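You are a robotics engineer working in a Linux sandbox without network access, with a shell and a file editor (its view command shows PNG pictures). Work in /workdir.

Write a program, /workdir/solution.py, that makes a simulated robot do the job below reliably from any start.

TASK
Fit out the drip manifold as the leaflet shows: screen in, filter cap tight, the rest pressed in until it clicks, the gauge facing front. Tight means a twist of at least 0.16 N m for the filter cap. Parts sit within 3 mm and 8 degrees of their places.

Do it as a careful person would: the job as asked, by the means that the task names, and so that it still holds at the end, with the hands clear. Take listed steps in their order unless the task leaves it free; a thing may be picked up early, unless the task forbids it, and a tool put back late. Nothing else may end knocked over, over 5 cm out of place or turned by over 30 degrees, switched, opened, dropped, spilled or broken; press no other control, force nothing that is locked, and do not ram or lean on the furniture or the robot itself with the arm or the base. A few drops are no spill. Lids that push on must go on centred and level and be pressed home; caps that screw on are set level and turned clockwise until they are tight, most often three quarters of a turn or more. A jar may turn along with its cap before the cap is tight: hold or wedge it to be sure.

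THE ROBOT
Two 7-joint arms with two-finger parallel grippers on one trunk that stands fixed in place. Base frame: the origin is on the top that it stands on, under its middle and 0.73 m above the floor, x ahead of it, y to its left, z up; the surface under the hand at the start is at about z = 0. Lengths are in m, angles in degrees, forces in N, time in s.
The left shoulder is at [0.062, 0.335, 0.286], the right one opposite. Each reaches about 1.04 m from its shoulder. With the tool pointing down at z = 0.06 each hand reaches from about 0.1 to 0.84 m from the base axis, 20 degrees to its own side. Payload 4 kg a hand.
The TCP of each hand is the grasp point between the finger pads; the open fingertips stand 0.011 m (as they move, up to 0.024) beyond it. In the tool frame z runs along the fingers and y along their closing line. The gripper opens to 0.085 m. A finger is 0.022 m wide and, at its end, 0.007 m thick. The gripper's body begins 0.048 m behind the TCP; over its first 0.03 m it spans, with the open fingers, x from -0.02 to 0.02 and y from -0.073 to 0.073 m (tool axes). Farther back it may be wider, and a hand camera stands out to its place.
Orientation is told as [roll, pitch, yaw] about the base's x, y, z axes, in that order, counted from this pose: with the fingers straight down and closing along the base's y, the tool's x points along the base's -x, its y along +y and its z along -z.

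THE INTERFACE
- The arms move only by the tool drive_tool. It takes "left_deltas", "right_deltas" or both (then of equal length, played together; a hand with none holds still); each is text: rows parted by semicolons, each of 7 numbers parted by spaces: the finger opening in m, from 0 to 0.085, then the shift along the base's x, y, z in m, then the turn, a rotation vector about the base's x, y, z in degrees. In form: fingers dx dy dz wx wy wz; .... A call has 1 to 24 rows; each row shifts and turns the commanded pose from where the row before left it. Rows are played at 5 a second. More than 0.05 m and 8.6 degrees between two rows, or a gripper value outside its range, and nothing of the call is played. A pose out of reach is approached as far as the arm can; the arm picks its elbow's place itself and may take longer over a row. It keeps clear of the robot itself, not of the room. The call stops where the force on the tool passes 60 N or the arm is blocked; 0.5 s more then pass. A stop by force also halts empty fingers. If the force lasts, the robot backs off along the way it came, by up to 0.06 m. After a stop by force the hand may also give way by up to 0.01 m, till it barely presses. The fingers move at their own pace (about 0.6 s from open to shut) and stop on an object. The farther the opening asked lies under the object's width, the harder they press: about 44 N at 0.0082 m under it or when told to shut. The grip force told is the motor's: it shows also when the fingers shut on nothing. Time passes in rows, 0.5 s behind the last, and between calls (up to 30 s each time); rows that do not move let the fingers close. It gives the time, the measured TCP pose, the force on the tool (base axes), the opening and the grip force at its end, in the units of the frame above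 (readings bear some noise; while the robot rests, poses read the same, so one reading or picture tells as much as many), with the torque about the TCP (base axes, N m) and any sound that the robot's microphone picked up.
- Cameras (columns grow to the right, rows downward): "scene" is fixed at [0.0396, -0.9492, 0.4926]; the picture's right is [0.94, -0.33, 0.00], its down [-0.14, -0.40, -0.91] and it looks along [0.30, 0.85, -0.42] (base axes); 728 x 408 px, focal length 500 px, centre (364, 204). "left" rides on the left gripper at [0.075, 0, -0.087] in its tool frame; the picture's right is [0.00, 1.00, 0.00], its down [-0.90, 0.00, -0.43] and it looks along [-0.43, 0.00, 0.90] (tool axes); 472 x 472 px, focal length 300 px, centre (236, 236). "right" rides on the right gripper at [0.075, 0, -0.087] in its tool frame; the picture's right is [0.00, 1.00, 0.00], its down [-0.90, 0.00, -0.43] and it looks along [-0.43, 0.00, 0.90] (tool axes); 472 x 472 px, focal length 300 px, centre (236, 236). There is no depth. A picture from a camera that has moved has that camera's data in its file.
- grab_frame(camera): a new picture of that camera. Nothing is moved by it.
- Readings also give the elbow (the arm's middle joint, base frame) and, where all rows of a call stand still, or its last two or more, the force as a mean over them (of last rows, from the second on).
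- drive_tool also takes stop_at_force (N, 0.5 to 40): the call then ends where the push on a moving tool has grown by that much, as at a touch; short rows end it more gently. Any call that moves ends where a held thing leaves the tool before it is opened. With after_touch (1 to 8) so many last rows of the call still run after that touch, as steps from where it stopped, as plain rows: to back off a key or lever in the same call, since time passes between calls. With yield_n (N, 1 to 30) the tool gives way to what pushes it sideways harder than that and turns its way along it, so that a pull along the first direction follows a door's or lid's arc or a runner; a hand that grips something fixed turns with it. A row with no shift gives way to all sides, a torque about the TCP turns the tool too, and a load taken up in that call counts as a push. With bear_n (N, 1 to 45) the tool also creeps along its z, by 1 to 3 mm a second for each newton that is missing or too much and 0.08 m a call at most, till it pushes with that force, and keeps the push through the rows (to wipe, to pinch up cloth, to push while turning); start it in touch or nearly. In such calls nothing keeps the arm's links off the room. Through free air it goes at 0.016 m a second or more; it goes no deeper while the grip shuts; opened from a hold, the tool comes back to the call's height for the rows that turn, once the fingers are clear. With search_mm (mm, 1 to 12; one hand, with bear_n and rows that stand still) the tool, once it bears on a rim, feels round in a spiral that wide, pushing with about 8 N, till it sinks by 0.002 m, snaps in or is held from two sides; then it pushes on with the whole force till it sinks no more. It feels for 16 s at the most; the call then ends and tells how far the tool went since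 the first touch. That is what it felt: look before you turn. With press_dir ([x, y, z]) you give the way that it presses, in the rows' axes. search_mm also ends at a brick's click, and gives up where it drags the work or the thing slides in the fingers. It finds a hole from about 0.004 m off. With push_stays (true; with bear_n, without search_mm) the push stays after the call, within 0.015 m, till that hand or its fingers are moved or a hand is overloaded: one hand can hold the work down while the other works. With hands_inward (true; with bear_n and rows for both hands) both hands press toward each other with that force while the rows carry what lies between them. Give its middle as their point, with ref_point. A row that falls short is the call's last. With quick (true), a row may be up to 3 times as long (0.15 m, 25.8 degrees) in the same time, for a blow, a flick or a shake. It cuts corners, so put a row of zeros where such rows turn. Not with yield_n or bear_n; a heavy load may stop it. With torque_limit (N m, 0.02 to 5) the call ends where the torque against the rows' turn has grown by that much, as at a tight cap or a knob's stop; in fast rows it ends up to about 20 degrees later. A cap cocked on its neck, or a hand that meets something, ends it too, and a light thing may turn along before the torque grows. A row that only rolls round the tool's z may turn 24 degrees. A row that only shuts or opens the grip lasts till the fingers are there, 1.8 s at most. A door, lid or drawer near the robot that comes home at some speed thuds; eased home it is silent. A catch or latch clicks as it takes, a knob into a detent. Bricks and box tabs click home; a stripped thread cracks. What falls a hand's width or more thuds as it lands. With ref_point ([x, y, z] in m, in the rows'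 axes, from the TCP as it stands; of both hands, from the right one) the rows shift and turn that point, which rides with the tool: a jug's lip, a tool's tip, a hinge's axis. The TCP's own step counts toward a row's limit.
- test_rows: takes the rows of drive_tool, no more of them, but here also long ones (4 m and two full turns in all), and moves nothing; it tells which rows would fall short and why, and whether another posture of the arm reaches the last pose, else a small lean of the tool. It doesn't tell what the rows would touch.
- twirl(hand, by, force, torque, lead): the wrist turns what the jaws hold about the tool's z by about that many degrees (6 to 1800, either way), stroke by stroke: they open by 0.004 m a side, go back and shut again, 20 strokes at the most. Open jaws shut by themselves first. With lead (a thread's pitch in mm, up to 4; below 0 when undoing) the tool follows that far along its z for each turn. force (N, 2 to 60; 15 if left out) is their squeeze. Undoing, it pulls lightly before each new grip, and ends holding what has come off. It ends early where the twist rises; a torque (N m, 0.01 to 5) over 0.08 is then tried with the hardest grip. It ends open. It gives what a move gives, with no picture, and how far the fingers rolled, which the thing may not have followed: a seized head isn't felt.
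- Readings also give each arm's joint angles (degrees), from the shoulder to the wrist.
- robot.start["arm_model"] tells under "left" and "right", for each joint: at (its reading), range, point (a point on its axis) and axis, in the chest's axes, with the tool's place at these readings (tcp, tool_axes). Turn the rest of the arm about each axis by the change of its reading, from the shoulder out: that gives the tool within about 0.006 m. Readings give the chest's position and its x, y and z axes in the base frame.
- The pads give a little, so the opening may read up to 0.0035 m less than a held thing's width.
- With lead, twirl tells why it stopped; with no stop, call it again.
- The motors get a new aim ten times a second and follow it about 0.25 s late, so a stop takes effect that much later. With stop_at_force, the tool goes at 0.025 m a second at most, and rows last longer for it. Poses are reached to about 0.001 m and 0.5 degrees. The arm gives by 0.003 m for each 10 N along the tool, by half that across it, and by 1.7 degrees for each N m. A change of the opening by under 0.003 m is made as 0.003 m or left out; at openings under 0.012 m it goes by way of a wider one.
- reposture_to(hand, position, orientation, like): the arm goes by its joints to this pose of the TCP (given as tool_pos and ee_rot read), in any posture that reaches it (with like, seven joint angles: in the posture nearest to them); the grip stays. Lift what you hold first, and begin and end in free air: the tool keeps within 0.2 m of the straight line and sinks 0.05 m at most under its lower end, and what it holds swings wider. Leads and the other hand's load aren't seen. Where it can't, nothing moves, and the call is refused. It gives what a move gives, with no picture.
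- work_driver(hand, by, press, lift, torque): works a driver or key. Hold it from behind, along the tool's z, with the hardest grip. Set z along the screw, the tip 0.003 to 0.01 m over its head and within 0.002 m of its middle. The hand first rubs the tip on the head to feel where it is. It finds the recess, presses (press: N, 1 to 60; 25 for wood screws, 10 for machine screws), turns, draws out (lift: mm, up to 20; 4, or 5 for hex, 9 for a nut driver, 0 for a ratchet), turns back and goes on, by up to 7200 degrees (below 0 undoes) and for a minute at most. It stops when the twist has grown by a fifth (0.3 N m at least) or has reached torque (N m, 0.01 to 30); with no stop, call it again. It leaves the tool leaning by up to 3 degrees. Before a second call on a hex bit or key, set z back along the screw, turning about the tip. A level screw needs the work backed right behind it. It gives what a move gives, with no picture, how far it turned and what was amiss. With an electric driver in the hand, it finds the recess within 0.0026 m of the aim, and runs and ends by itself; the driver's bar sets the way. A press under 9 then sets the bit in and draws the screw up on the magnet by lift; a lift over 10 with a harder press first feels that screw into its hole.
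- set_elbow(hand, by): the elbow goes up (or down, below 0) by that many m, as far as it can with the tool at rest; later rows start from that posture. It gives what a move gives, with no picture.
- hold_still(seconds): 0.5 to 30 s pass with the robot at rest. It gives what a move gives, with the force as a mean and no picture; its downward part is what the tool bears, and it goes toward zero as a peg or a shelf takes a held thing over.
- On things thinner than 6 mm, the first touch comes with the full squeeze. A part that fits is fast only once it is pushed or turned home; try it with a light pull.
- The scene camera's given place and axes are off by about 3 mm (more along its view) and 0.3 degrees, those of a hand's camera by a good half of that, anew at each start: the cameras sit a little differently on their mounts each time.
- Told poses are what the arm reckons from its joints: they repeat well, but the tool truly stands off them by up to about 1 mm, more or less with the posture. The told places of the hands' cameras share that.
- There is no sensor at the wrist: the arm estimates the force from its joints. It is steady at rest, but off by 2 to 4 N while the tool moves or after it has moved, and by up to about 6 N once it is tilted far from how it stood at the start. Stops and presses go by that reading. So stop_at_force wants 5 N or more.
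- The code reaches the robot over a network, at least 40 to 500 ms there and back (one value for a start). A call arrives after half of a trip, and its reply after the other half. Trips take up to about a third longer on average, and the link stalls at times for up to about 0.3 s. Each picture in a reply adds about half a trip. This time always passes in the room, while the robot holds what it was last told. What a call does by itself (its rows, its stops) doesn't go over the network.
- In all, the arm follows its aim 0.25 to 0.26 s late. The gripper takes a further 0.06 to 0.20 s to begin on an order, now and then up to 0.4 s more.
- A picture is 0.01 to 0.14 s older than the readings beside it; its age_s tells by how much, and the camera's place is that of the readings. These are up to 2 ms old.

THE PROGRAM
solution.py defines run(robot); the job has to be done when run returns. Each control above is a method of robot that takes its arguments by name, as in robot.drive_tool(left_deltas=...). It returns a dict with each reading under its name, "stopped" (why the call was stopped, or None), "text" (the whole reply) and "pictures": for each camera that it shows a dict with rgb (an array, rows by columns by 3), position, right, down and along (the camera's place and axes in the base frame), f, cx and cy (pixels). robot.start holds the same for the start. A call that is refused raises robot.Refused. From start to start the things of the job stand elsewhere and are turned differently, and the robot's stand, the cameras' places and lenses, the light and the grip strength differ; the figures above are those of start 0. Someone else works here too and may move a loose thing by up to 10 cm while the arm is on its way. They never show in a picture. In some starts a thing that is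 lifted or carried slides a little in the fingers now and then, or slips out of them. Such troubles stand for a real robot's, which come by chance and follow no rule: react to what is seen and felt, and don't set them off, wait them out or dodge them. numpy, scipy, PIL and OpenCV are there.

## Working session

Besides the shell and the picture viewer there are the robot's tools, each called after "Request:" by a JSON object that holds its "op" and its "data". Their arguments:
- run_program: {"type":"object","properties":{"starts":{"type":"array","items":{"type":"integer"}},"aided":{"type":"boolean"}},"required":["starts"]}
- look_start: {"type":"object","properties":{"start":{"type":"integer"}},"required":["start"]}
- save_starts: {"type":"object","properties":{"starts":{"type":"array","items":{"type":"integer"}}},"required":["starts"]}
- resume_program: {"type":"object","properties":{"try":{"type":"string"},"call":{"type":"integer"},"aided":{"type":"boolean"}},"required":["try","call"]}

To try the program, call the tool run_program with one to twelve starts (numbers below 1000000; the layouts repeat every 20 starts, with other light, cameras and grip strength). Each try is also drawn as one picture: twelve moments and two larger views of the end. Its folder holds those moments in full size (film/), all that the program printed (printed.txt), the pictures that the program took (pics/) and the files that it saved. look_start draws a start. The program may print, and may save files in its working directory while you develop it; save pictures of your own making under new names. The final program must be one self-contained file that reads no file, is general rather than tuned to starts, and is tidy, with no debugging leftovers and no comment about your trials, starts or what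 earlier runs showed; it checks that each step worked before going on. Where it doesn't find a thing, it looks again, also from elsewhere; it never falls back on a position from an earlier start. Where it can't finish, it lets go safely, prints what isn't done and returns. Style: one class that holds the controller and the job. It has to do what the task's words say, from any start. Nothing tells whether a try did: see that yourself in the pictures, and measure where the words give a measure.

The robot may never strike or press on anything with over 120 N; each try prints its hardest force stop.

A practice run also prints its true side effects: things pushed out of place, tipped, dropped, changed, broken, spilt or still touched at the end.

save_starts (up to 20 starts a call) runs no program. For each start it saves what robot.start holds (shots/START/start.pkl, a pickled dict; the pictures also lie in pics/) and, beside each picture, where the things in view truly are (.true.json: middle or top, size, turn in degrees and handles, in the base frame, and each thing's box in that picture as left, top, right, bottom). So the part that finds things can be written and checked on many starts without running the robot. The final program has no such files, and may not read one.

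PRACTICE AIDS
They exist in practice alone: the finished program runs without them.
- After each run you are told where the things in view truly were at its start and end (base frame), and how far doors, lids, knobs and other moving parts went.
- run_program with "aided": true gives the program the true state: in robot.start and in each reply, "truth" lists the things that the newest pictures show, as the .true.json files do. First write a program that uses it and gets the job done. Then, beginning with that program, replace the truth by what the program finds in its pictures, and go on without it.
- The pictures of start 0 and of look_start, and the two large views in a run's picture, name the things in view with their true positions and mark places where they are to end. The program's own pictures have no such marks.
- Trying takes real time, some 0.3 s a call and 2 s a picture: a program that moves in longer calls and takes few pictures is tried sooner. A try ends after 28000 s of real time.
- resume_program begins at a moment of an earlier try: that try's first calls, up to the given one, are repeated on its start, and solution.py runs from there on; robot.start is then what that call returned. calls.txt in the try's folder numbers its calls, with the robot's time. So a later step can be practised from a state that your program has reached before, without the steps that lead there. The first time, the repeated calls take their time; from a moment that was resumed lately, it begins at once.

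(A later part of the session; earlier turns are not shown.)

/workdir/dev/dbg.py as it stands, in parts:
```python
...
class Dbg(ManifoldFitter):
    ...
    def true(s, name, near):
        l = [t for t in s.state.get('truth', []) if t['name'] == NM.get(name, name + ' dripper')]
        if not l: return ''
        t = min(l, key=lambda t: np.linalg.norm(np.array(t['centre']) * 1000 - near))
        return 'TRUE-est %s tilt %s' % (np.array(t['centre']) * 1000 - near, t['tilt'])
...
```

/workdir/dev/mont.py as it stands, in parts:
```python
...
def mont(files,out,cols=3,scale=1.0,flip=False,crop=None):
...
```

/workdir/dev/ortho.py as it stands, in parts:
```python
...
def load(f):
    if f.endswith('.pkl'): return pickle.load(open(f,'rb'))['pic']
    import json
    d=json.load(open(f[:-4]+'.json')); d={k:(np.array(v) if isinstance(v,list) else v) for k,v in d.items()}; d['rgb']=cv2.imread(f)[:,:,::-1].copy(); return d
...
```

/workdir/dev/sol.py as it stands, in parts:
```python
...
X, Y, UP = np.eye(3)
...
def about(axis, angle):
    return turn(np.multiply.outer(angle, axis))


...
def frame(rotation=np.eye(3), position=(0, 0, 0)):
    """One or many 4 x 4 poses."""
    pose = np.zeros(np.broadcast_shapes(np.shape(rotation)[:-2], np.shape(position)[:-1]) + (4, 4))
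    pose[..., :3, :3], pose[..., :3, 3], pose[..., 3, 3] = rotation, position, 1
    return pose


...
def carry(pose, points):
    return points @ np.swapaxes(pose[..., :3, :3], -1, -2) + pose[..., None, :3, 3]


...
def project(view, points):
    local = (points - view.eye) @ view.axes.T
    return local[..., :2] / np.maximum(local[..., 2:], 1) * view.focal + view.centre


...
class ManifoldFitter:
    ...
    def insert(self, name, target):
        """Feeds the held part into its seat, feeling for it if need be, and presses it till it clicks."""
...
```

```bash
cd /workdir; sed -n 1480,1767p solution.py
```

```text
                return
            track.append(np.r_[now, thing.pose[:2, 3], 0])
            step = track[-1] - track[-3:][0]
            creeps = np.linalg.norm(step[1:]) > 2
            if len(track) > 2 and not creeps:
                return
            ahead = shifted(thing.pose, (step[1:] / max(step[0], 1) * 4).clip(-20, 20))
            own = list(SIDE).index(self.hand)
            costs, poses = (both[own, 0] for both in self.grasp_costs(thing.name, [ahead], True, maps))
            if costs.min() == np.inf:
                continue
            swing = 3 - (poses[:, :3, :3] * self.tool()[:3, :3]).sum((1, 2))
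            pick = poses[np.argmin(costs + options.costs / 5 + 10 * swing)]
            if creeps and close(self.tool(), shifted(pick, 36 * UP), 20, 28):
                if self.move(pick, 5, stop_at_force=9) and not close(self.tool(), pick, 2, 2):
                    return
                self.fingers(4)
                if self.grip() > 4:
                    self.forget(thing)
                    self.held = Bag(name=thing.name, grasp=np.linalg.inv(ahead) @ pick, found=ahead)
                return
            self.opening[self.hand] = self.ample_opening(30, pick, solids, (30, 20, 10))
            self.travel(shifted(pick, 36 * UP))

    def pick(self, thing, plan):
        self.move(shifted(plan.pick, 28 * UP))
        if self.lower(plan.pick, 9) and not close(self.tool(), plan.pick, 2, 2):
            self.failed.append(plan.pick)
            raise RuntimeError(f'the fingers met something beside the {thing.name}')
        self.fingers(4 if plan.skew else plan.width - (12 if plan.seats and thing.name not in ('screen', 'cap') else 6))
        if self.grip() < 4 or not (11 if plan.skew else plan.width - 5) < self.width() < plan.width + 2.5:
            self.failed.append(plan.pick)
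            self.fingers(max(self.width(), plan.width) + PLAY)
            raise RuntimeError(f'the {thing.name} was not gripped as planned')
        self.forget(thing)
        self.held = Bag(name=thing.name, grasp=plan.grasp, found=plan.pick @ np.linalg.inv(plan.grasp))
        self.lift(30, 12)

    def shove(self, thing):
        """Pushes a part out of a tight spot with the fingers shut. Tells whether there was a way to."""
        plan = self.plan_shove(thing)
        if plan:
            self.use(plan.hand)
            self.opening[self.hand] = SHUT
            self.travel(shifted(plan.start, 30 * UP))
            self.failed.append(plan.start)
            if self.lower(plan.start, 9) and not close(self.tool(), plan.start, 2, 2):
                raise RuntimeError(f'the fingers met something beside the {thing.name}')
            self.move(plan.end, 5, stop_at_force=10)
            thing.pose = shifted(thing.pose, plan.shift + (self.tool() - plan.end)[:3, 3])
            self.move(shifted(self.tool(), 45 * UP - 5 * unit(plan.shift)), 12)
        return plan is not None

    def release(self, solids):
        width, self.held = round(self.width()) + 1, None
        self.fingers(self.ample_opening(width, self.tool(), solids))

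    def put_down(self, target):
        """Sets the held part down loose and lifts the hand off it."""
        name, grasp = self.held.name, self.held.grasp
        self.travel(shifted(target, 15 * UP))
        self.lower(target)
        self.release(self.obstacles())
        self.loose.append(Bag(name=name, pose=levelled(KINDS[name], self.tool() @ np.linalg.inv(grasp))))
        self.lift(45, 15)

    def lay_aside(self):
        """Puts the held part down on a clear patch, the same way up as it was found."""
        kind, found, maps = KINDS[self.held.name], self.held.found, relief(self.obstacles())
        rests = [(about(UP, yaw) @ found[:3, :3], -(kind.points @ found[2, :3]).min())
                 for yaw in np.arange(0, 360, 30.)]
        drawback, placements = self.free_placements(kind, found[:3, 3], rests, maps)
        poses = placements @ self.held.grasp
        tight = crowding(maps, gripper_skin(round(self.width()), PLAY), shifted(poses, UP))
        self.put_down(self.easiest(poses, drawback + self.effort(self.hand, poses) + tight))

    def line_up(self, name, target):
        """Holds the part over its seat and sees how both lie. Gives the tool's pose for the seated part."""
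        kind = KINDS[name]
        self.travel(shifted(target, (kind.entry - kind.seat + 12) * UP))
        view, tool = self.picture(), self.tool()
        expected = tool @ np.linalg.inv(self.held.grasp)
        pose, support = fit_held(kind, expected, tool[:3, 1], view)
        if not support > .35 or not close(pose, expected, 5, 17):
            raise RuntimeError(f'the {name} has shifted in the fingers')
        view.free *= ~grown(paint(kind.solids, pose, view), 3)
        seat = (target @ np.linalg.inv(self.held.grasp))[:3, 3]
        shift = carry(self.sight_manifold(view) @ np.linalg.inv(self.manifold), seat[None])[0] - seat
        sight = unit(seat - view.eye)
        return shifted(target, shift - .75 * (shift @ sight) * sight - .7 * (pose - expected)[:3, 3])

    def push(self, force, rows=6, **options):
        self.play(np.zeros((rows, 6)), bear_n=force, press_dir=[0, 0, -1], **options)

    def insert(self, name, target):
        """Feeds the held part into its seat, feeling for it if need be, and presses it till it clicks."""
        def above():
            return self.tool()[2, 3] - target[2, 3]

        depth, self.clicked = KINDS[name].entry - KINDS[name].seat, False
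        self.move(shifted(target, (depth + 3.5) * UP))
        if not self.move(shifted(target, (depth - 6) * UP), .8, stop_at_force=6):
            self.lower(shifted(target, -1.5 * UP))
        if above() > max(7, depth / 3) and not self.clicked:
            self.push(10, 2, search_mm=4)
        if above() > 3 and not self.clicked:
            self.lower(shifted(self.tool(), -(above() + 1) * UP))
        if not -4 < above() < max(7.5, depth / 3) and not self.clicked:
            raise RuntimeError(f'the {name} did not go in')
        for share in (.65, .9):
            if name != 'screen' and not self.clicked:
                self.push(share * self.grip())

    def holds_cap(self):
        return self.grip() > 4 and self.width() > 40

    def twirl(self, way, ended, **options):
        """Turns the cap one way or the other till a reply tells of the end. Gives how far that was, or 0."""
        rolled = 0
        for _ in range(4):
            text = self.call('twirl', hand=self.hand, by=1200 * way, force=20, lead=3 * way, **options)['text']
            self.opening[self.hand] = np.clip(self.width() - 6 * self.holds_cap(), SHUT, OPEN)
            rolled += abs(float(text.partition('fingers rolled:')[2].split()[0]))
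            if ended(text):
                return rolled
        return 0

    def screw_on(self, target):
        """Sets the held cap on its neck and turns it till it is tight; takes it off again if it sticks halfway."""
        depth, cap = KINDS['cap'].entry - KINDS['cap'].seat, self.held
        self.move(shifted(target, (depth + 8) * UP))
        self.move(target, 1, stop_at_force=6)
        if self.tool()[2, 3] - target[2, 3] > depth + 5:
            raise RuntimeError('the cap did not settle on its neck')
        self.held = None
        if self.twirl(1, lambda text: 'rose to the torque' in text, torque=.27) < 600:
            self.twirl(-1, lambda text: self.grip() > 4)
            self.held = cap if self.holds_cap() else None
            raise RuntimeError('the cap did not come tight at its seat')

    def stands_on_seat(self, name, place):
        """Whether the hand's camera shows the part upright at its place, and the manifold's pose in that view."""
        kind, view = KINDS[name], self.picture()
        manifold = self.sight_manifold(view)
        pose, support, _ = fit(kind.solids, manifold @ seat_pose(name, place), [view], (.5, .5, 3, 2, 2, 3), (6, 4, 2),
                               wobble=0, step=1.5, hidden_by=placed(MANIFOLD, manifold))
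        return support[0] > .4 and likeness([kind.key], pose, view)[0] > 0, manifold

    def see_home(self, name, place):
        """Checks that a part stands in its seat. If it is to click, presses it with the fingertips till it does."""
        top = seat_pose(name, place)[:3, 3] + KINDS[name].points[:, 2].max() * UP
        yaw, lean = np.array(list(product(range(0, 360, 30), (0, -15, 15, -28, 28))), float).T
        tips = self.manifold @ frame(about(UP, yaw) @ about(Y, lean) @ DOWN, top)
        poses = tips @ frame(position=-fingertip(SHUT) * UP)
        costs = abs(lean) / 6 + (yaw % 90 > 0) + crowding(relief(self.round_seat(place)), gripper_skin(SHUT), poses)
        self.use(min(SIDE, key=lambda hand: (costs + self.effort(hand, poses)).min() + 2 * (hand != self.hand)))
        target = self.easiest(poses, costs + self.effort(self.hand, poses))
        self.opening[self.hand] = 50
        self.travel(shifted(target, 35 * UP))
        there, manifold = self.stands_on_seat(name, place)
        if there and name != 'screen':
            there = self.press_home(manifold @ np.linalg.inv(self.manifold) @ target)
        if not there:
            self.lose_track(target[:3, 3])
            raise RuntimeError(f'the {name} does not stand in its seat')
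        if name != 'screen' and not self.clicked:
            print(f'The {name} at {place} stands in its seat and was pressed hard, but no click was heard.')

    def press_home(self, target):
        """Presses a part's top with the shut fingertips till it clicks. Tells whether that top is where it belongs."""
        self.fingers(SHUT)
        self.move(shifted(target, 14 * UP))
        touched = self.move(shifted(target, -6 * UP), 1.5, stop_at_force=7)
        for force in (32, 45):
            if touched and not self.clicked:
                self.push(force)
        home = touched and abs(self.tool()[2, 3] - target[2, 3]) < 4.5
        if home and not self.clicked:
            self.move(shifted(self.tool(), -2.5 * UP), .5)
        self.lift(40)
        return home or self.clicked

    def take(self, thing, views, place, aside=False):
        """Picks up a part. Gives the tool's pose at its seat, or None if it is only brought nearer to that.

        A part in an awkward spot is shoved out of it, once it lies still.
        """
        if self.plan(thing, place, quick=True).cost < 10 or not (thing.moved or self.shove(thing)):
            plan = self.approach(thing, views, place, aside)
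            self.pick(thing, plan)
            if plan.seats:
                return plan.target
            self.put_down(plan.target)

    def keep_from_rolling_off(self, at_first):
        """Moves the dripper that lies closest to the mat's edge further in, before the work can set it rolling.

        Those that were off the mat at first lie still.
        """
        def margin(thing):
            return self.margin(thing.pose[:3, 3])

        self.search(DRIPPERS)
        risky = [thing for thing in self.loose if thing.name in DRIPPERS and margin(thing) < 30
                 and all(margin(old) > -2 or gap(old.pose, thing.pose)[0] > 15 for old in at_first)]
        if risky:
            sighting = self.look_closely(min(risky, key=margin), PORTS[0])
            return sighting and self.take(*sighting, PORTS[0], aside=True) is None
        return True

    def fit_part(self, name, place):
        """One attempt at a part. Tells whether it is fitted."""
        if self.manifold_lost:
            self.explore()
        if not self.left_at_seat:
            target = self.take(*self.locate(name, place), place)
            if target is None:
                return False
            target = self.line_up(name, target)
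            if name == 'cap':
                self.screw_on(target)
                self.lift(45, 15)
                return True
            self.left_at_seat = True
            self.insert(name, target)
            if name != 'screen' and not self.clicked and name not in self.stiff:
                self.stiff.add(name)
                raise RuntimeError(f'the {name} did not click and may be beside its seat')
            self.release(self.round_seat(place))
            self.lift(45, 15)
        self.left_at_seat = False
        if name == 'screen' or not self.clicked:
            self.see_home(name, place)
        self.stiff.discard(name)
        return True

    def set_down_here(self):
        self.lower(shifted(self.tool(), -self.tool()[2, 3] * UP))
        self.release([])
        self.lift(80, 15)

    def recover(self):
        """Gets the hand clear of the work, and puts down what it holds."""
        self.left_at_seat &= not self.held
        for get_rid in (self.lay_aside, self.lay_aside, self.set_down_here):
            try:
                self.lift(np.clip(200 - self.tool()[2, 3], 0, 60), 15)
                return self.held and get_rid()
            except Exception as trouble:
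                print(f'While recovering: {trouble}.')

    def persist(self, attempts, action, *arguments):
        """Repeats an action till it tells that it is done, recovering from each setback. Tells whether it got done."""
        for _ in range(attempts):
            try:
                if self.in_time() and action(*arguments):
                    return True
            except Exception as trouble:
                print(f'Setback: {trouble}.')
                self.recover()
                if isinstance(trouble, LookupError):
                    break
        return False

    def do_step(self, name, place):
        self.left_at_seat, self.fruitless = False, []
        if not self.needed(AFTER.get(name)) and self.persist(14, self.fit_part, name, place):
            self.fitted.append((name, place))

    def run(self):
        if self.persist(3, self.explore):
            self.persist(4, self.keep_from_rolling_off, self.loose)
            for step in STEPS + [SEATS]:
                count, self.last_round = -1, step is SEATS
                while count < len(self.fitted):
                    count = len(self.fitted)
                    for seat in step:
                        if seat not in self.fitted:
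                            self.do_step(*seat)
        self.recover()
        with suppress(RuntimeError, self.robot.Refused):
            self.park()
        undone = [f'{name} at {place}' for name, place in SEATS if (name, place) not in self.fitted]
        print('Not done: ' + ', '.join(undone) if undone else 'The manifold is fitted out.')


def run(robot):
    ManifoldFitter(robot).run()
```

```bash
cd /workdir; cat dev/dv.py; cat dev/mock.py; cat dev/mont.py; ls runs/031_start301/film; tail -25 runs/031_start301/calls.txt | cut -c1-200
```

```text
import sys; sys.path.insert(0,'/workdir/dev')
from sol import *
import pickle,glob,time,os
from mont import mont
np.set_printoptions(precision=2,suppress=True,linewidth=200)
def tool_of(st,h): return frame(Rotation.from_euler('xyz',st[h+'_ee_rot'],degrees=True).as_matrix()@DOWN,np.array(st[h+'_tool_pos'])*1000)
def mkview(f,gain=None,h=None):
    d=pickle.load(open(f,'rb')); p=d['pic']; st=d['st']
    h=h or min(SIDE,key=lambda h:np.linalg.norm(np.array(st[h+'_tool_pos'])-p['position']))
    v=Bag(hand=h,raw=p['rgb'],image=p['rgb'].astype('f4'),eye=np.array(p['position'])*1000,axes=Rotation.from_matrix([p['right'],p['down'],p['along']]).as_matrix(),focal=p['f'],centre=np.array([p['cx'],p['cy']])-.5,st=st,name=os.path.basename(f)[:-4],tool=tool_of(st,h))
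    fi,li,bo=gripper(min(85,st[h+'_width']*1000)); v.mask=paint(fi+li+bo[:1],v.tool,v)>0
    free=~grown(v.mask,6); free[:4]=free[-4:]=False; free[:,:4]=free[:,-4:]=False; v.free=free.astype('f4')
    return v
def balance(V):
    for h in SIDE:
        W=[v for v in V if v.hand==h]
        if not W: continue
        g=next(x for x in (white_balance(v.raw) for v in sorted(W,key=lambda v:v.name not in ('s_right1','s_left1'))) if x is not None)
        for v in V:
            if v.hand==h: v.image=(v.raw*g).astype('f4'); v.tones=tone_maps(v.image); v.gain=g
def show(v,items,Z=1.5,crop=None,gamma=1):
    im=cv2.resize((255*(v.image[:,:,::-1].clip(0,255)/255)**gamma).astype('u1'),None,fx=Z,fy=Z,interpolation=cv2.INTER_CUBIC); U=[]
    for solids,pose in items:
        P=outline(placed(solids,pose),v,1.5)[0]
        if len(P):
            u=(project(v,P)+.5)*Z-.5; U.append(u)
            for x in u: cv2.circle(im,tuple(np.round(x).astype(int)),0,(255,0,255),-1)
    if crop and U:
        c=np.vstack(U); c=(c.min(0)+c.max(0))/2; im=cv2.getRectSubPix(im,(crop,crop),tuple(map(float,c)))
    return im
def truth(V): 
    T={}
    for v in V:
        for t in v.st.get('truth',[]): T[(t['name'],tuple(t['centre']))]=t
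    return list(T.values())
def ld(run,n):
    d=pickle.load(open(f'/workdir/runs/{run}/v{n:03d}.pkl','rb')); v=Bag(**d['view']); v.image=v.image.astype('f4'); v.free=v.free.astype('f4'); v.tones=tone_maps(v.image); v.tool=d['tool']; v.truth=d['truth']; v.world=Bag(**d['world']); return v
def fitter(v):
    F=ManifoldFitter.__new__(ManifoldFitter); vars(F).update(vars(v.world))
    F.fruitless=[]; F.last_round=False
    if not hasattr(F,'leaflet'): F.leaflet=None if F.board is None else shifted(F.board,(189,0,0))
    return F
# kinematic mock robot
from dv import *
class Mock:
    class Refused(Exception): pass
    def __init__(s,st): s.start=st; s.st={k:v for k,v in st.items() if k!='pictures'}; s.F=None; s.log=[]; s.trace=[]
    def put(s,h,T,q=None):
        s.st[h+'_tool_pos']=T[:3,3]/1000; s.st[h+'_ee_rot']=Rotation.from_matrix(T[:3,:3]@DOWN).as_euler('xyz',degrees=True)
        s.F.state.update(s.st); keep=s.F.hand; s.F.hand=h; q=s.F.posture() if q is None else q; s.F.hand=keep
        s.st[h+'_joint angles']=[-q[0],q[1],0,q[2],SIDE[h]*q[3],q[4],SIDE[h]*q[5]]; s.st[h+'_elbow']=arm_at(h,q)[0]/1000
        s.F.state.update(s.st); s.trace.append((h,T))
    def rep(s): return dict(s.st,stopped=None,text='')
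    def drive_tool(s,**a):
        h=s.F.hand
        for row in a[h+'_deltas'].split(';'):
            r=np.array(row.split(),float); T=tool_of(s.st,h); s.st[h+'_width']=r[0]; s.put(h,frame(turn(r[4:])@T[:3,:3],T[:3,3]+r[1:4]*1000))
            s.st['t']+=max(.2,np.linalg.norm(r[1:4])/.025*('stop_at_force' in a))
        s.st['t']+=.8; s.log.append(h[0]); return s.rep()
    def set_elbow(s,hand,by): s.put(hand,tool_of(s.st,hand)); s.log.append('E'); return s.rep()
    def reposture_to(s,hand,position,orientation,like):
        T=frame(DOWN,np.array(position)*1000); s.put(hand,T,postures(hand,T)[0]); s.log.append('R'); return s.rep()
def mocked(run,n,cls=ManifoldFitter):
    v=ld(run,n); st=pickle.load(open('/workdir/shots/0/start.pkl','rb')); M=Mock(st); F=M.F=cls(M)
    vars(F).update(vars(v.world)); F.failed=[]; F.fruitless=[]; F.held=None; F.opening=dict(left=85,right=85)
    for h in SIDE: T=F.parking(h); M.put(h,T,postures(h,T)[0])
    return M,F
import sys,cv2,numpy as np
def mont(files,out,cols=3,scale=1.0,flip=False,crop=None):
    ims=[]
    for f in files:
        im=cv2.imread(f) if isinstance(f,str) else f
        if crop: im=im[crop[1]:crop[3],crop[0]:crop[2]]
        if flip: im=im[::-1,::-1]
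        if scale!=1: im=cv2.resize(im,None,fx=scale,fy=scale,interpolation=cv2.INTER_CUBIC if scale>1 else cv2.INTER_AREA)
        ims.append(np.ascontiguousarray(im))
    H=max(i.shape[0] for i in ims);W=max(i.shape[1] for i in ims)
    ims=[cv2.copyMakeBorder(i,0,H-i.shape[0],0,W-i.shape[1],0) for i in ims]
    while len(ims)%cols: ims.append(np.zeros_like(ims[0]))
    cv2.imwrite(out,np.vstack([np.hstack(ims[i:i+cols]) for i in range(0,len(ims),cols)]))
if __name__=='__main__':
    import argparse
    a=argparse.ArgumentParser();a.add_argument('files',nargs='+');a.add_argument('-o',default='/workdir/tmp/a.png');a.add_argument('-c',type=int,default=3);a.add_argument('-s',type=float,default=1);a.add_argument('-f',action='store_true');a.add_argument('--crop',type=int,nargs=4)
    a=a.parse_args();mont(a.files,a.o,a.c,a.s,a.f,a.crop)
00_0s.png
01_29s.png
02_63s.png
03_102s.png
04_132s.png
05_169s.png
06_300s.png
07_378s.png
08_476s.png
09_658s.png
10_811s.png
11_956s.png
437 916.3 s drive_tool
438 917.7 s drive_tool
439 919.7 s set_elbow
440 921.0 s drive_tool
441 921.1 s grab_frame
442 922.6 s drive_tool
443 922.7 s grab_frame
444 924.6 s set_elbow
445 926.3 s drive_tool
446 926.4 s grab_frame
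447 927.3 s drive_tool
448 930.4 s drive_tool
449 931.4 s drive_tool
450 932.6 s drive_tool
451 938.1 s drive_tool
452 938.2 s grab_frame
453 939.5 s drive_tool
454 942.5 s drive_tool
455 944.0 s drive_tool
456 945.8 s drive_tool
457 947.6 s drive_tool
458 949.5 s drive_tool
459 950.9 s drive_tool
460 952.5 s drive_tool
461 955.6 s drive_tool
```

```bash
cd /workdir; cat runs/031_start301/pics/498_right.json | head -c 600; echo; ls shots/1 shots/1/pics; python3 - <<'E'
import json
d=json.load(open('/workdir/shots/1/pics/000_scene.true.json'))
print(type(d)); 
for t in (d if isinstance(d,list) else d.get('things',d)): print(str(t)[:250])
E
```

```text
{"position": [0.3233, -0.3761, 0.1016], "right": [-0.966, -0.2583, 0.0052], "down": [-0.0518, 0.2138, 0.9755], "along": [-0.2531, 0.9422, -0.2199], "f": 300.4, "cx": 236.0, "cy": 236.0, "age_s": 0.046}
shots/1:
pics
start.pkl

shots/1/pics:
000_left.json
000_left.png
000_left.true.json
000_right.json
000_right.png
000_right.true.json
000_scene.json
000_scene.png
000_scene.true.json
<class 'dict'>
{'name': 'drip manifold', 'centre': [0.325, -0.07, 0.043], 'size': [0.4, 0.13, 0.068], 'yaw': -90.0, 'tilt': 0, 'foot_top_z': [0.009, 0.077], 'box': [334, 204, 455, 293]}
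{'name': 'filter screen', 'centre': [0.408, 0.296, 0.04], 'size': [0.03, 0.03, 0.062], 'yaw': 149.0, 'tilt': 0, 'foot_top_z': [0.009, 0.071], 'box': [375, 183, 387, 208]}
{'name': 'filter cap', 'centre': [0.271, 0.296, 0.025], 'size': [0.052, 0.052, 0.032], 'yaw': 96.0, 'tilt': 0, 'foot_top_z': [0.009, 0.041], 'box': [317, 196, 339, 213]}
{'name': 'valve handle', 'centre': [0.214, 0.191, 0.017], 'size': [0.052, 0.015, 0.02], 'yaw': -77.0, 'tilt': 90, 'foot_top_z': [0.009, 0.024], 'box': [303, 214, 316, 223]}
{'name': 'pressure gauge', 'centre': [0.395, 0.19, 0.045], 'size': [0.042, 0.018, 0.064], 'yaw': -90.0, 'tilt': 0, 'foot_top_z': [0.013, 0.077], 'box': [380, 190, 392, 213]}
{'name': 'blue dripper', 'centre': [0.319, -0.365, 0.019], 'size': [0.019, 0.019, 0.034], 'yaw': -65.0, 'tilt': 90, 'foot_top_z': [0.008, 0.03], 'box': [421, 304, 441, 320]}
{'name': 'green dripper', 'centre': [0.219, -0.142, 0.018], 'size': [0.019, 0.019, 0.034], 'yaw': 103.0, 'tilt': 90, 'foot_top_z': [0.007, 0.03], 'box': [325, 258, 344, 270]}
{'name': 'black stopper', 'centre': [0.485, -0.352, 0.017], 'size': [0.016, 0.016, 0.025], 'yaw': -29.0, 'tilt': 90, 'foot_top_z': [0.006, 0.028], 'box': [531, 294, 543, 308]}
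{'name': 'yellow dripper', 'centre': [0.275, -0.419, 0.03], 'size': [0.019, 0.019, 0.034], 'yaw': -90.0, 'tilt': 0, 'foot_top_z': [0.013, 0.047], 'box': [405, 311, 420, 332]}
{'name': 'yellow dripper', 'centre': [0.398, -0.431, 0.018], 'size': [0.019, 0.019, 0.034], 'yaw': -15.0, 'tilt': 90, 'foot_top_z': [0.007, 0.03], 'box': [498, 318, 515, 337]}
{'name': 'blue dripper', 'centre': [0.195, -0.463, 0.01], 'size': [0.019, 0.019, 0.034], 'yaw': 94.0, 'tilt': 99, 'foot_top_z': [-0.004, 0.025], 'box': [343, 352, 372, 372]}
{'name': 'green dripper', 'centre': [0.431, -0.274, 0.018], 'size': [0.019, 0.019, 0.034], 'yaw': 41.0, 'tilt': 90, 'foot_top_z': [0.007, 0.03], 'box': [470, 276, 491, 290]}
{'name': 'black stopper', 'centre': [0.275, -0.372, 0.026], 'size': [0.016, 0.016, 0.025], 'yaw': -90.0, 'tilt': 0, 'foot_top_z': [0.013, 0.038], 'box': [396, 301, 409, 316]}
{'name': 'manifold leaflet', 'centre': [0.648, -0.07, 0.138], 'size': [0.42, 0.174, 0.275], 'yaw': -90.0, 'tilt': 0, 'foot_top_z': [0.0, 0.275], 'box': [459, 105, 649, 289]}
{'name': 'blue cloth', 'centre': [0.289, -0.589, 0.017], 'corners': [[0.421, -0.577, 0.003], [0.343, -0.508, 0.004], [0.214, -0.534, 0.001], [0.22, -0.633, 0.015]], 'top_z': 0.062, 'own_corners': [[0.275, -0.584, 0.001], [0.342, -0.605, 0.001], [0.40
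{'name': 'manifold work board', 'centre': [0.375, -0.07, 0.012], 'size': [0.86, 0.34, 0.024], 'yaw': -90.0, 'tilt': 0, 'foot_top_z': [0.0, 0.024], 'box': [300, 201, 641, 385]}
```

```bash
cd /workdir; cat > tmp/ver.py <<'E'
import sys,json; sys.path.insert(0,'dev')
from dv import *
def manif(s):
    d=json.load(open(f'shots/{s%20}/pics/000_scene.true.json')); L=d if isinstance(d,list) else next(v for v in d.values() if isinstance(v,list))
    t=next(t for t in L if t['name']=='drip manifold'); return frame(about(UP,t['yaw']),np.array(t['centre'])*[1000,1000,0])
def views(run):
    for f in sorted(glob.glob(f'runs/{run}/pics/*_[lr]*.json'),key=lambda f:int(os.path.basename(f).split('_')[0])):
        if 'true' in f: continue
        p=json.load(open(f)); yield Bag(f=f[:-4]+'png',n=int(os.path.basename(f).split('_')[0]),eye=np.array(p['position'])*1000,axes=np.array([p['right'],p['down'],p['along']]),focal=p['f'],centre=np.array([p['cx'],p['cy']]))
pre=sys.argv[1]; ims=[]
for s in map(int,sys.argv[2:]):
    M=manif(s); V=list(views(f'{pre}_start{s}')); 
    for pts,far in (([(-170,0,80),(-78,0,90),(-12,0,110)],520),([(62,35,80),(176,35,80),(62,-35,80),(176,-35,80)],400)):
        P=carry(M,np.array(pts,float)); pick=None
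        for v in V:
            u=project(v,P); d=(P-v.eye)@v.axes[2]
            if (d>50).all() and (u>8).all() and (u<464).all() and np.linalg.norm(P.mean(0)-v.eye)<far and not ((abs(u[:,0]-236)<60)&(u[:,1]>330)).any(): pick=v,u
        v,u=pick; im=cv2.imread(v.f); c=(u.min(0)+u.max(0))/2; w=int(max(np.ptp(u,axis=0).max()+70,130))
        im=cv2.resize(cv2.getRectSubPix(im,(w,w),tuple(map(float,c))),(330,330),interpolation=cv2.INTER_CUBIC)
        cv2.putText(im,f'{s} #{v.n}/{V[-1].n}',(3,14),0,.5,(0,0,255),2); ims.append(im)
mont(ims,'tmp/a.png',4)
E
python3 tmp/ver.py 031 301 302 303 304 305 306
```

```text
(no output)
```

View /workdir/tmp/a.png

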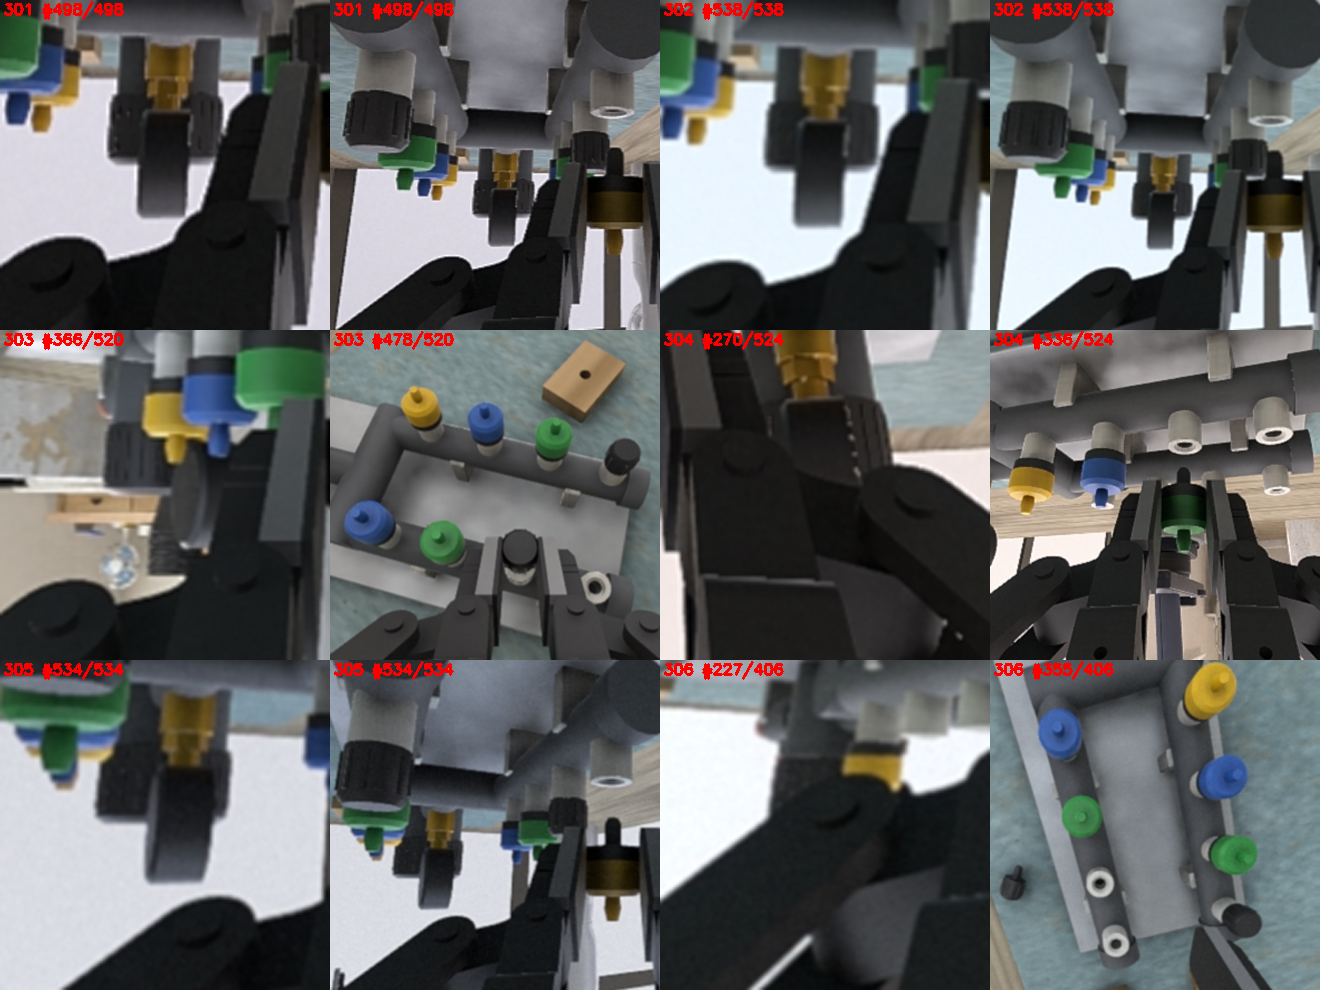

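View /workdir/runs/031_start311/film.png

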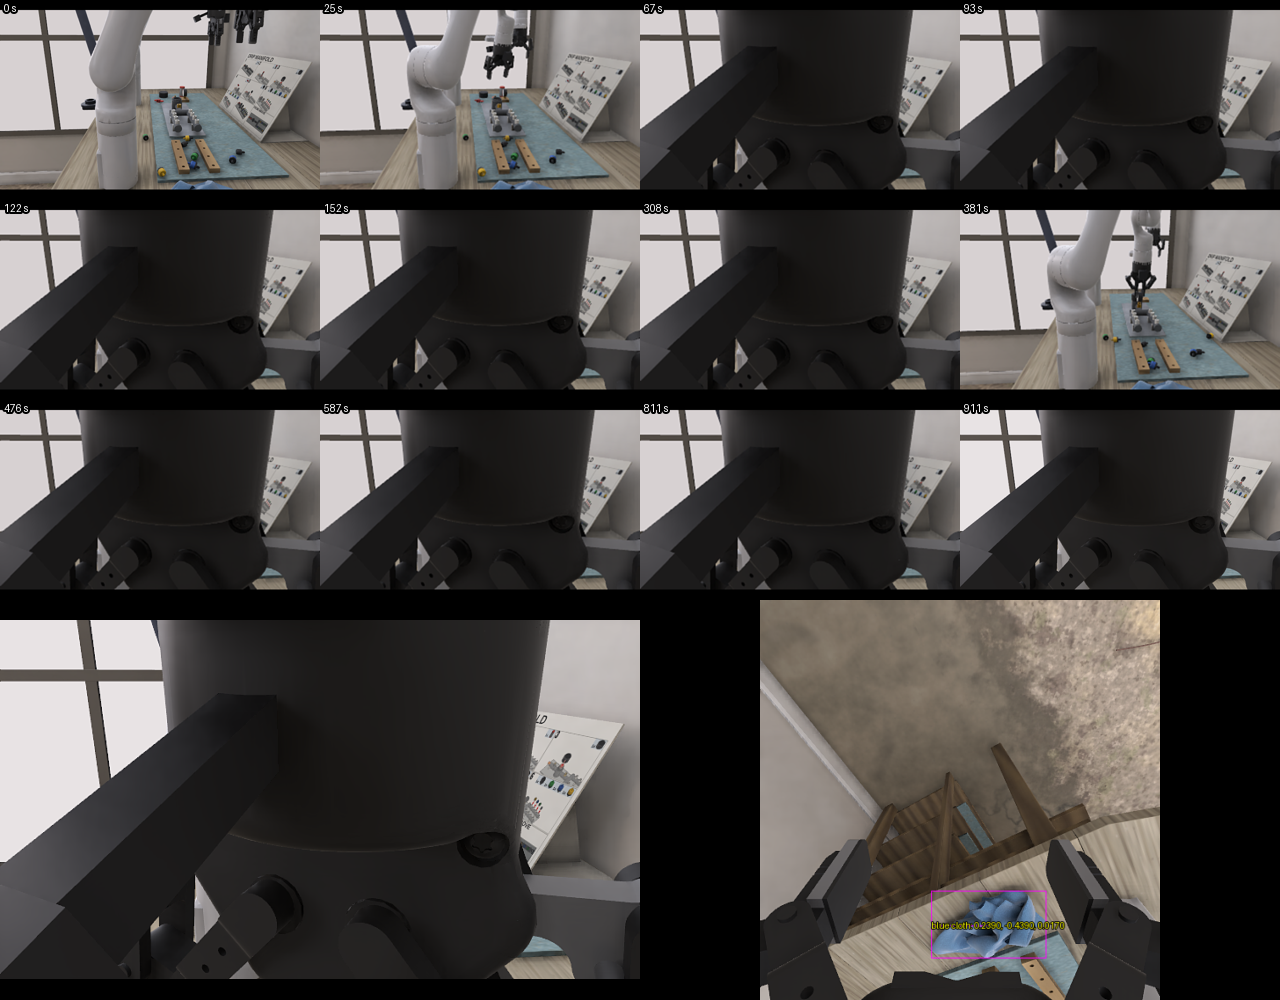

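```bash
cd /workdir; cat runs/031_start310/printed.txt; python3 - <<'E'
import sys; sys.path.insert(0,'dev'); sys.argv=['x','031']
exec(open('tmp/ver.py').read().split('pre=')[0])
V=list(views('031_start310')); P=np.array([[250,-208,18.]]); ims=[]
S=[v for v in V if ((P-v.eye)@v.axes[2]>50).all() and (abs(project(v,P)-236)<200).all() and np.linalg.norm(P-v.eye)<400]
print([v.n for v in S])
for v in [S[i] for i in np.linspace(0,len(S)-1,12).astype(int)]:
    im=cv2.imread(v.f); w=int(130*300/np.linalg.norm(P-v.eye)); im=cv2.resize(cv2.getRectSubPix(im,(w,w),tuple(map(float,project(v,P)[0]))),(300,300),interpolation=cv2.INTER_CUBIC)
    cv2.putText(im,f'#{v.n}',(3,14),0,.5,(0,0,255),2); ims.append(im)
mont(ims,'tmp/a.png',4)
E
cat tmp/t13.py; cat dev/dbg.py
```

```text
Setback: the blue cannot be grasped where it is.
Setback: the blue cannot be grasped where it is.
Setback: the blue cannot be grasped where it is.
Setback: the blue cannot be grasped where it is.
Setback: the blue cannot be grasped where it is.
Setback: the blue cannot be grasped where it is.
Not done: blue at (100, 35), blue at (62, -35)
[7, 194, 196, 198, 213, 215, 219, 223, 241, 299, 301, 304, 306, 369, 371, 387, 389, 407, 409, 412, 414, 417, 419]
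# offline: random lying parts in awkward places -> grasp or shove?   t13.py SEED RUN VIEW REGION N [name]
import sys; sys.path.insert(0,'/workdir/dev')
from dv import *
rng=np.random.default_rng(int(sys.argv[1])); v=ld(sys.argv[2],int(sys.argv[3])); F=fitter(v); F.failed=[]; F.loose=[]; F.held=None
region,N=sys.argv[4],int(sys.argv[5]); name=sys.argv[6] if len(sys.argv)>6 else 'blue'; K=KINDS[name]; r=[h for R,h in K.rests if abs(R[2,2])<.1][0]
B=F.board[:3,3]*(1,1,0); obs=F.obstacles(); sk=skin(K.solids,2)
def depth(P):
    pts=carry(P,sk); d=0
    for s in obs:
        if np.linalg.norm(np.clip(P[:3,3],s.points.min(0),s.points.max(0))-P[:3,3])<35: d=max(d,-(pts@s.planes[:,:3].T+s.planes[:,3]).max(1).min())
    return d
def lying(p,yaw): 
    p=np.array(p,float); return levelled(K,frame(about(UP,yaw)@LYING,np.r_[p[:2],max(grounds(F.supports(),np.r_[p[:2],0],0))+r+(0.3)]))
def sample_pose():
    while 1:
        yaw=rng.uniform(0,360)
        if region=='groove':
            global obs
            foot=rng.uniform(186,198); F.leaflet=frame(position=B+(foot+3,0,0)); obs=placed(BOARD[:1],F.board)+placed([solid('',[(x,y,z) for y in (-210,210) for x,z in ((0,0),(170,0),(159,275))])],frame(position=B+(foot,0,0)))
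            for _ in range(300):
                P=lying(B+(rng.uniform(176,foot-3),rng.uniform(-230,230),0),rng.uniform(0,360)); P=frame(turn(P[:3,1]*rng.choice([0,rng.uniform(-40,40)]))@P[:3,:3],P[:3,3]); P[2,3]=9.5
                while depth(P)>.3 or carry(P,sk)[:,2].min()<-.2: P[2,3]+=.5
                if P[2,3]<13.5: return P
        if region=='window':
            P=lying(B+(rng.uniform(-250,340),590,0),yaw); P[1,3]+=B[1]+612.5-carry(P,sk)[:,1].max(); return P
        if region=='racks': p=B+(rng.uniform(-125,10),rng.uniform(-425,-230),0)
        if region=='man': p=carry(F.manifold,np.array([[rng.uniform(-220,220),rng.uniform(-85,85),0]]))[0]
        if region=='pipes': p=carry(F.manifold,np.array([[rng.uniform(40,200),rng.uniform(-25,25),0]]))[0]
        if region=='table':
            p=B+(rng.uniform(-420,365),rng.uniform(-594,594),0)
            if F.margin(p)>0 or p[0]-B[0]>170 and abs(p[1]-B[1])<290: continue
        P=lying(p,yaw); d=depth(P)
        if d<.4 and (region=='table' or depth(P@frame(position=(0,0,0)))<.4 and max(depth(shifted(P,3*w)) for w in (X,-X,Y,-Y))>.5 or rng.random()<.1): return P
place=SEATS[-1][1]; bad=0; t0=time.time()
for i in range(N):
    th=Bag(name=name,pose=sample_pose()); F.loose=[th]; F.failed=[]; txt=f"{(th.pose[:3,3]-B).round()} ax{th.pose[:2,2].round(1)} "; show_=False
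    for k in range(4):
        c=F.plan(th,place,quick=True).cost; txt+=f'c{c:.1f} '
        if c<10: break
        t1=time.time(); P=F.plan_shove(th); show_=True
        if P is None: txt+='NOSHOVE '; break
        txt+=f"shove {P.hand[0]} {P.shift[:2].round()} lean{np.degrees(np.arccos(-P.start[2,2]-1e-9)):.0f} {time.time()-t1:.0f}s "; F.failed.append(P.start)
        new=lying(th.pose[:3,3]+P.shift,np.degrees(np.arctan2(th.pose[1,2],th.pose[0,2]))+90)
        if region=='groove' and abs(new[1,3]-B[1])<290: new[2,3]=th.pose[2,3]
        th.pose=new
    bad+=c==np.inf
    if show_: print(txt, 'FAIL'*int(c==np.inf))
print(region,'bad',bad,'of',N,'%.0fs'%(time.time()-t0))


# ======== DEBUG ========
import pickle, time, traceback
np.set_printoptions(precision=1, suppress=True, linewidth=200)
NM = {'screen': 'filter screen', 'cap': 'filter cap', 'handle': 'valve handle', 'gauge': 'pressure gauge', 'stopper': 'black stopper'}
class Cut(BaseException): pass
class Dbg(ManifoldFitter):
    n = 0; calls = 0; fit = []
    def log(s, *a):
        with open('log.txt', 'a') as f: print('%4d %5.0f' % (s.calls, s.state['t']), *a, file=f)
    def call(s, control, **a):
        s.calls += 1
        if s.calls > 760: raise Cut()
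        r = super().call(control, **a); h = s.hand
        ex = [l[:150] for l in r['text'].split('\n') if l and not l.startswith(('left_', 'right_', 'chest', 't:', 'left joints', 'right joints', 'taken'))]
        o = {k: v for k, v in a.items() if not k.endswith('deltas') and k not in ('hand', 'press_dir')}
        if control != 'grab_frame' and (ex or o):
            s.log('     ', control[:5], h[0], o, 'p', s.tool()[:3, 3], 'F', r[h + '_wrist_force'], 'w %.1f g %.0f' % (s.width(), r[h + '_grip_force']), ex)
        if s.board is not None and s.elbow_room('left') < 45: s.log('  ELBOW', round(s.elbow_room('left')))
        return r
    def true(s, name, near):
        l = [t for t in s.state.get('truth', []) if t['name'] == NM.get(name, name + ' dripper')]
        if not l: return ''
        t = min(l, key=lambda t: np.linalg.norm(np.array(t['centre']) * 1000 - near))
        return 'TRUE-est %s tilt %s' % (np.array(t['centre']) * 1000 - near, t['tilt'])
    def picture(s):
        v = super().picture(); s.n += 1
        d = dict(vars(v)); d.pop('tones'); d['image'] = v.image.astype('f2'); d['free'] = v.free.astype('u1')
        pickle.dump(dict(view=d, tool=s.tool(), truth=s.state.get('truth'), world=s.world()), open('v%03d.pkl' % s.n, 'wb'))
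        cv2.imwrite('v%03d.png' % s.n, v.image[:, :, ::-1].clip(0, 255).astype('u1'))
        return v
    def world(s):
        return dict(opening=s.opening, gains=s.gains, lens=s.lens, board=s.board, leaflet=s.leaflet, manifold=s.manifold, hand=s.hand, held=s.held, fitted=s.fitted,
                    failed=s.failed, fruitless=s.fruitless, stiff=s.stiff, unseen=s.unseen, loose=[Bag(name=t.name, pose=t.pose) for t in s.loose])
    def travel(s, target):
        try: super().travel(target)
        except RuntimeError as e:
            s.log('  travel failed', e, 'to', target[:3, 3], 'gap', np.array(gap(s.tool(), target)), 'q', np.round(s.state[s.hand + '_joint angles']), 'want', postures(s.hand, target).round().tolist()); raise
    def explore(s):
        super().explore(); s.log('board', s.board[:2, 3], 'man', s.manifold[:3, 3], Rotation.from_matrix(s.manifold[:3, :3]).as_euler('xyz', degrees=True), s.lens); return True
    def note(s, views, middle=None):
        f = super().note(views, middle)
        s.log('  v%d note' % s.n, *['%s%s' % (t.name[:3], t.pose[:3, 3].round().astype(int)) for t in f]); return f
    def plan_shove(s, thing):
        t0 = time.process_time(); p = super().plan_shove(thing)
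        s.log('  shove', thing.name, thing.pose[:3, 3], p and (p.hand, p.shift, p.start[:3, 3]), '%.1fs' % (time.process_time() - t0)); return p
    def search(s, names):
        miss = [n for n in names if len(s.about_table(n)) < s.needed(n)]
        if miss: s.log('  SEARCH', miss, len(s.unseen))
        super().search(names)
        if miss: s.log('  searched', [n for n in names if len(s.about_table(n)) < s.needed(n)], len(s.unseen))
    def catch(s, thing):
        s.log('  v%d catch' % s.n, thing.name); super().catch(thing); s.log('  v%d caught' % s.n, bool(s.held), thing.pose[:3, 3], 'w %.1f' % s.width())
    def see_home(s, name, place):
        s.log('  see_home', name); super().see_home(name, place)
    def plan(s, thing, place, quick=False, aside=False):
        t0 = time.process_time(); p = super().plan(thing, place, quick, aside)
        lean = lambda p: round(np.degrees(np.arccos(min(1, -p[2, 2]))))
        if not quick: s.log('  plan', thing.name, thing.pose[:3, 3], 'axis', (thing.pose[:3, 2] * 10).round(), 't%.2f e%.2f' % (thing.tone, thing.edge), s.true(thing.name, thing.pose[:3, 3]), '|', p.hand, 'cost %.1f' % p.cost, 'w', p.width, 'skew' * bool(p.skew), 'lean', lean(p.pick), lean(p.target), 'seats' if p.seats else p.target[:3, 3], '%.1fs' % (time.process_time() - t0))
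        return p
    def pick(s, thing, plan):
        super().pick(thing, plan); s.log('  v%d picked w %.1f g %.0f' % (s.n, s.width(), s.grip()), 'q', np.round(s.state[s.hand + '_joint angles']))
    def line_up(s, name, target):
        try: t = super().line_up(name, target); c = (t - target)[:3, 3]
        except RuntimeError: c = None; raise
        finally:
            if s.held and s.fit:
                P = s.tool() @ np.linalg.inv(s.held.grasp); (pose, sup), s.fit[:] = s.fit[0], []
                s.log('  v%d line' % s.n, 'fit', (pose - P)[:3, 3], '%.0fdeg s%.2f' % (gap(pose, P)[1], sup), s.true(name, P[:3, 3]), 'corr', c, 'z %.1f' % target[2, 3], 'q', np.round(s.state[s.hand + '_joint angles']))
        return t
    def stands_on_seat(s, name, place):
        r = super().stands_on_seat(name, place); s.log('  v%d stands' % s.n, r[0], s.true(name, (s.manifold @ seat_pose(name, place))[:3, 3])); return r
    def recover(s):
        tb = traceback.format_exc().strip().split('\n'); s.log('  SETBACK', tb[-1] if 'RuntimeError' in tb[-1] or 'LookupError' in tb[-1] or len(tb) < 2 else tb[-8:]); super().recover()
    def do_step(s, name, place):
        s.log('STEP', name, place); pickle.dump(s.world(), open('w%d.pkl' % s.calls, 'wb'))
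        super().do_step(name, place)
_fh = fit_held
def fit_held(*a):
    Dbg.fit[:] = [_fh(*a)]; return Dbg.fit[0]
def run(robot):
    d = Dbg(robot)
    if RESUME:
        vars(d).update(pickle.loads(bytes.fromhex(RESUME)))
        if d.leaflet is None: d.leaflet = shifted(d.board, (189, 0, 0))
        for name, place in SEATS[:STOP]:
            if (name, place) not in d.fitted: d.do_step(name, place)
    else:
        if STOP: Dbg.do_step = (lambda f: lambda s, n, p: f(s, n, p) if SEATS.index((n, p)) < STOP else None)(Dbg.do_step)
        try: d.run()
        except Cut: print('CUT')
    d.log('END')
RESUME = ''
STOP = None
```

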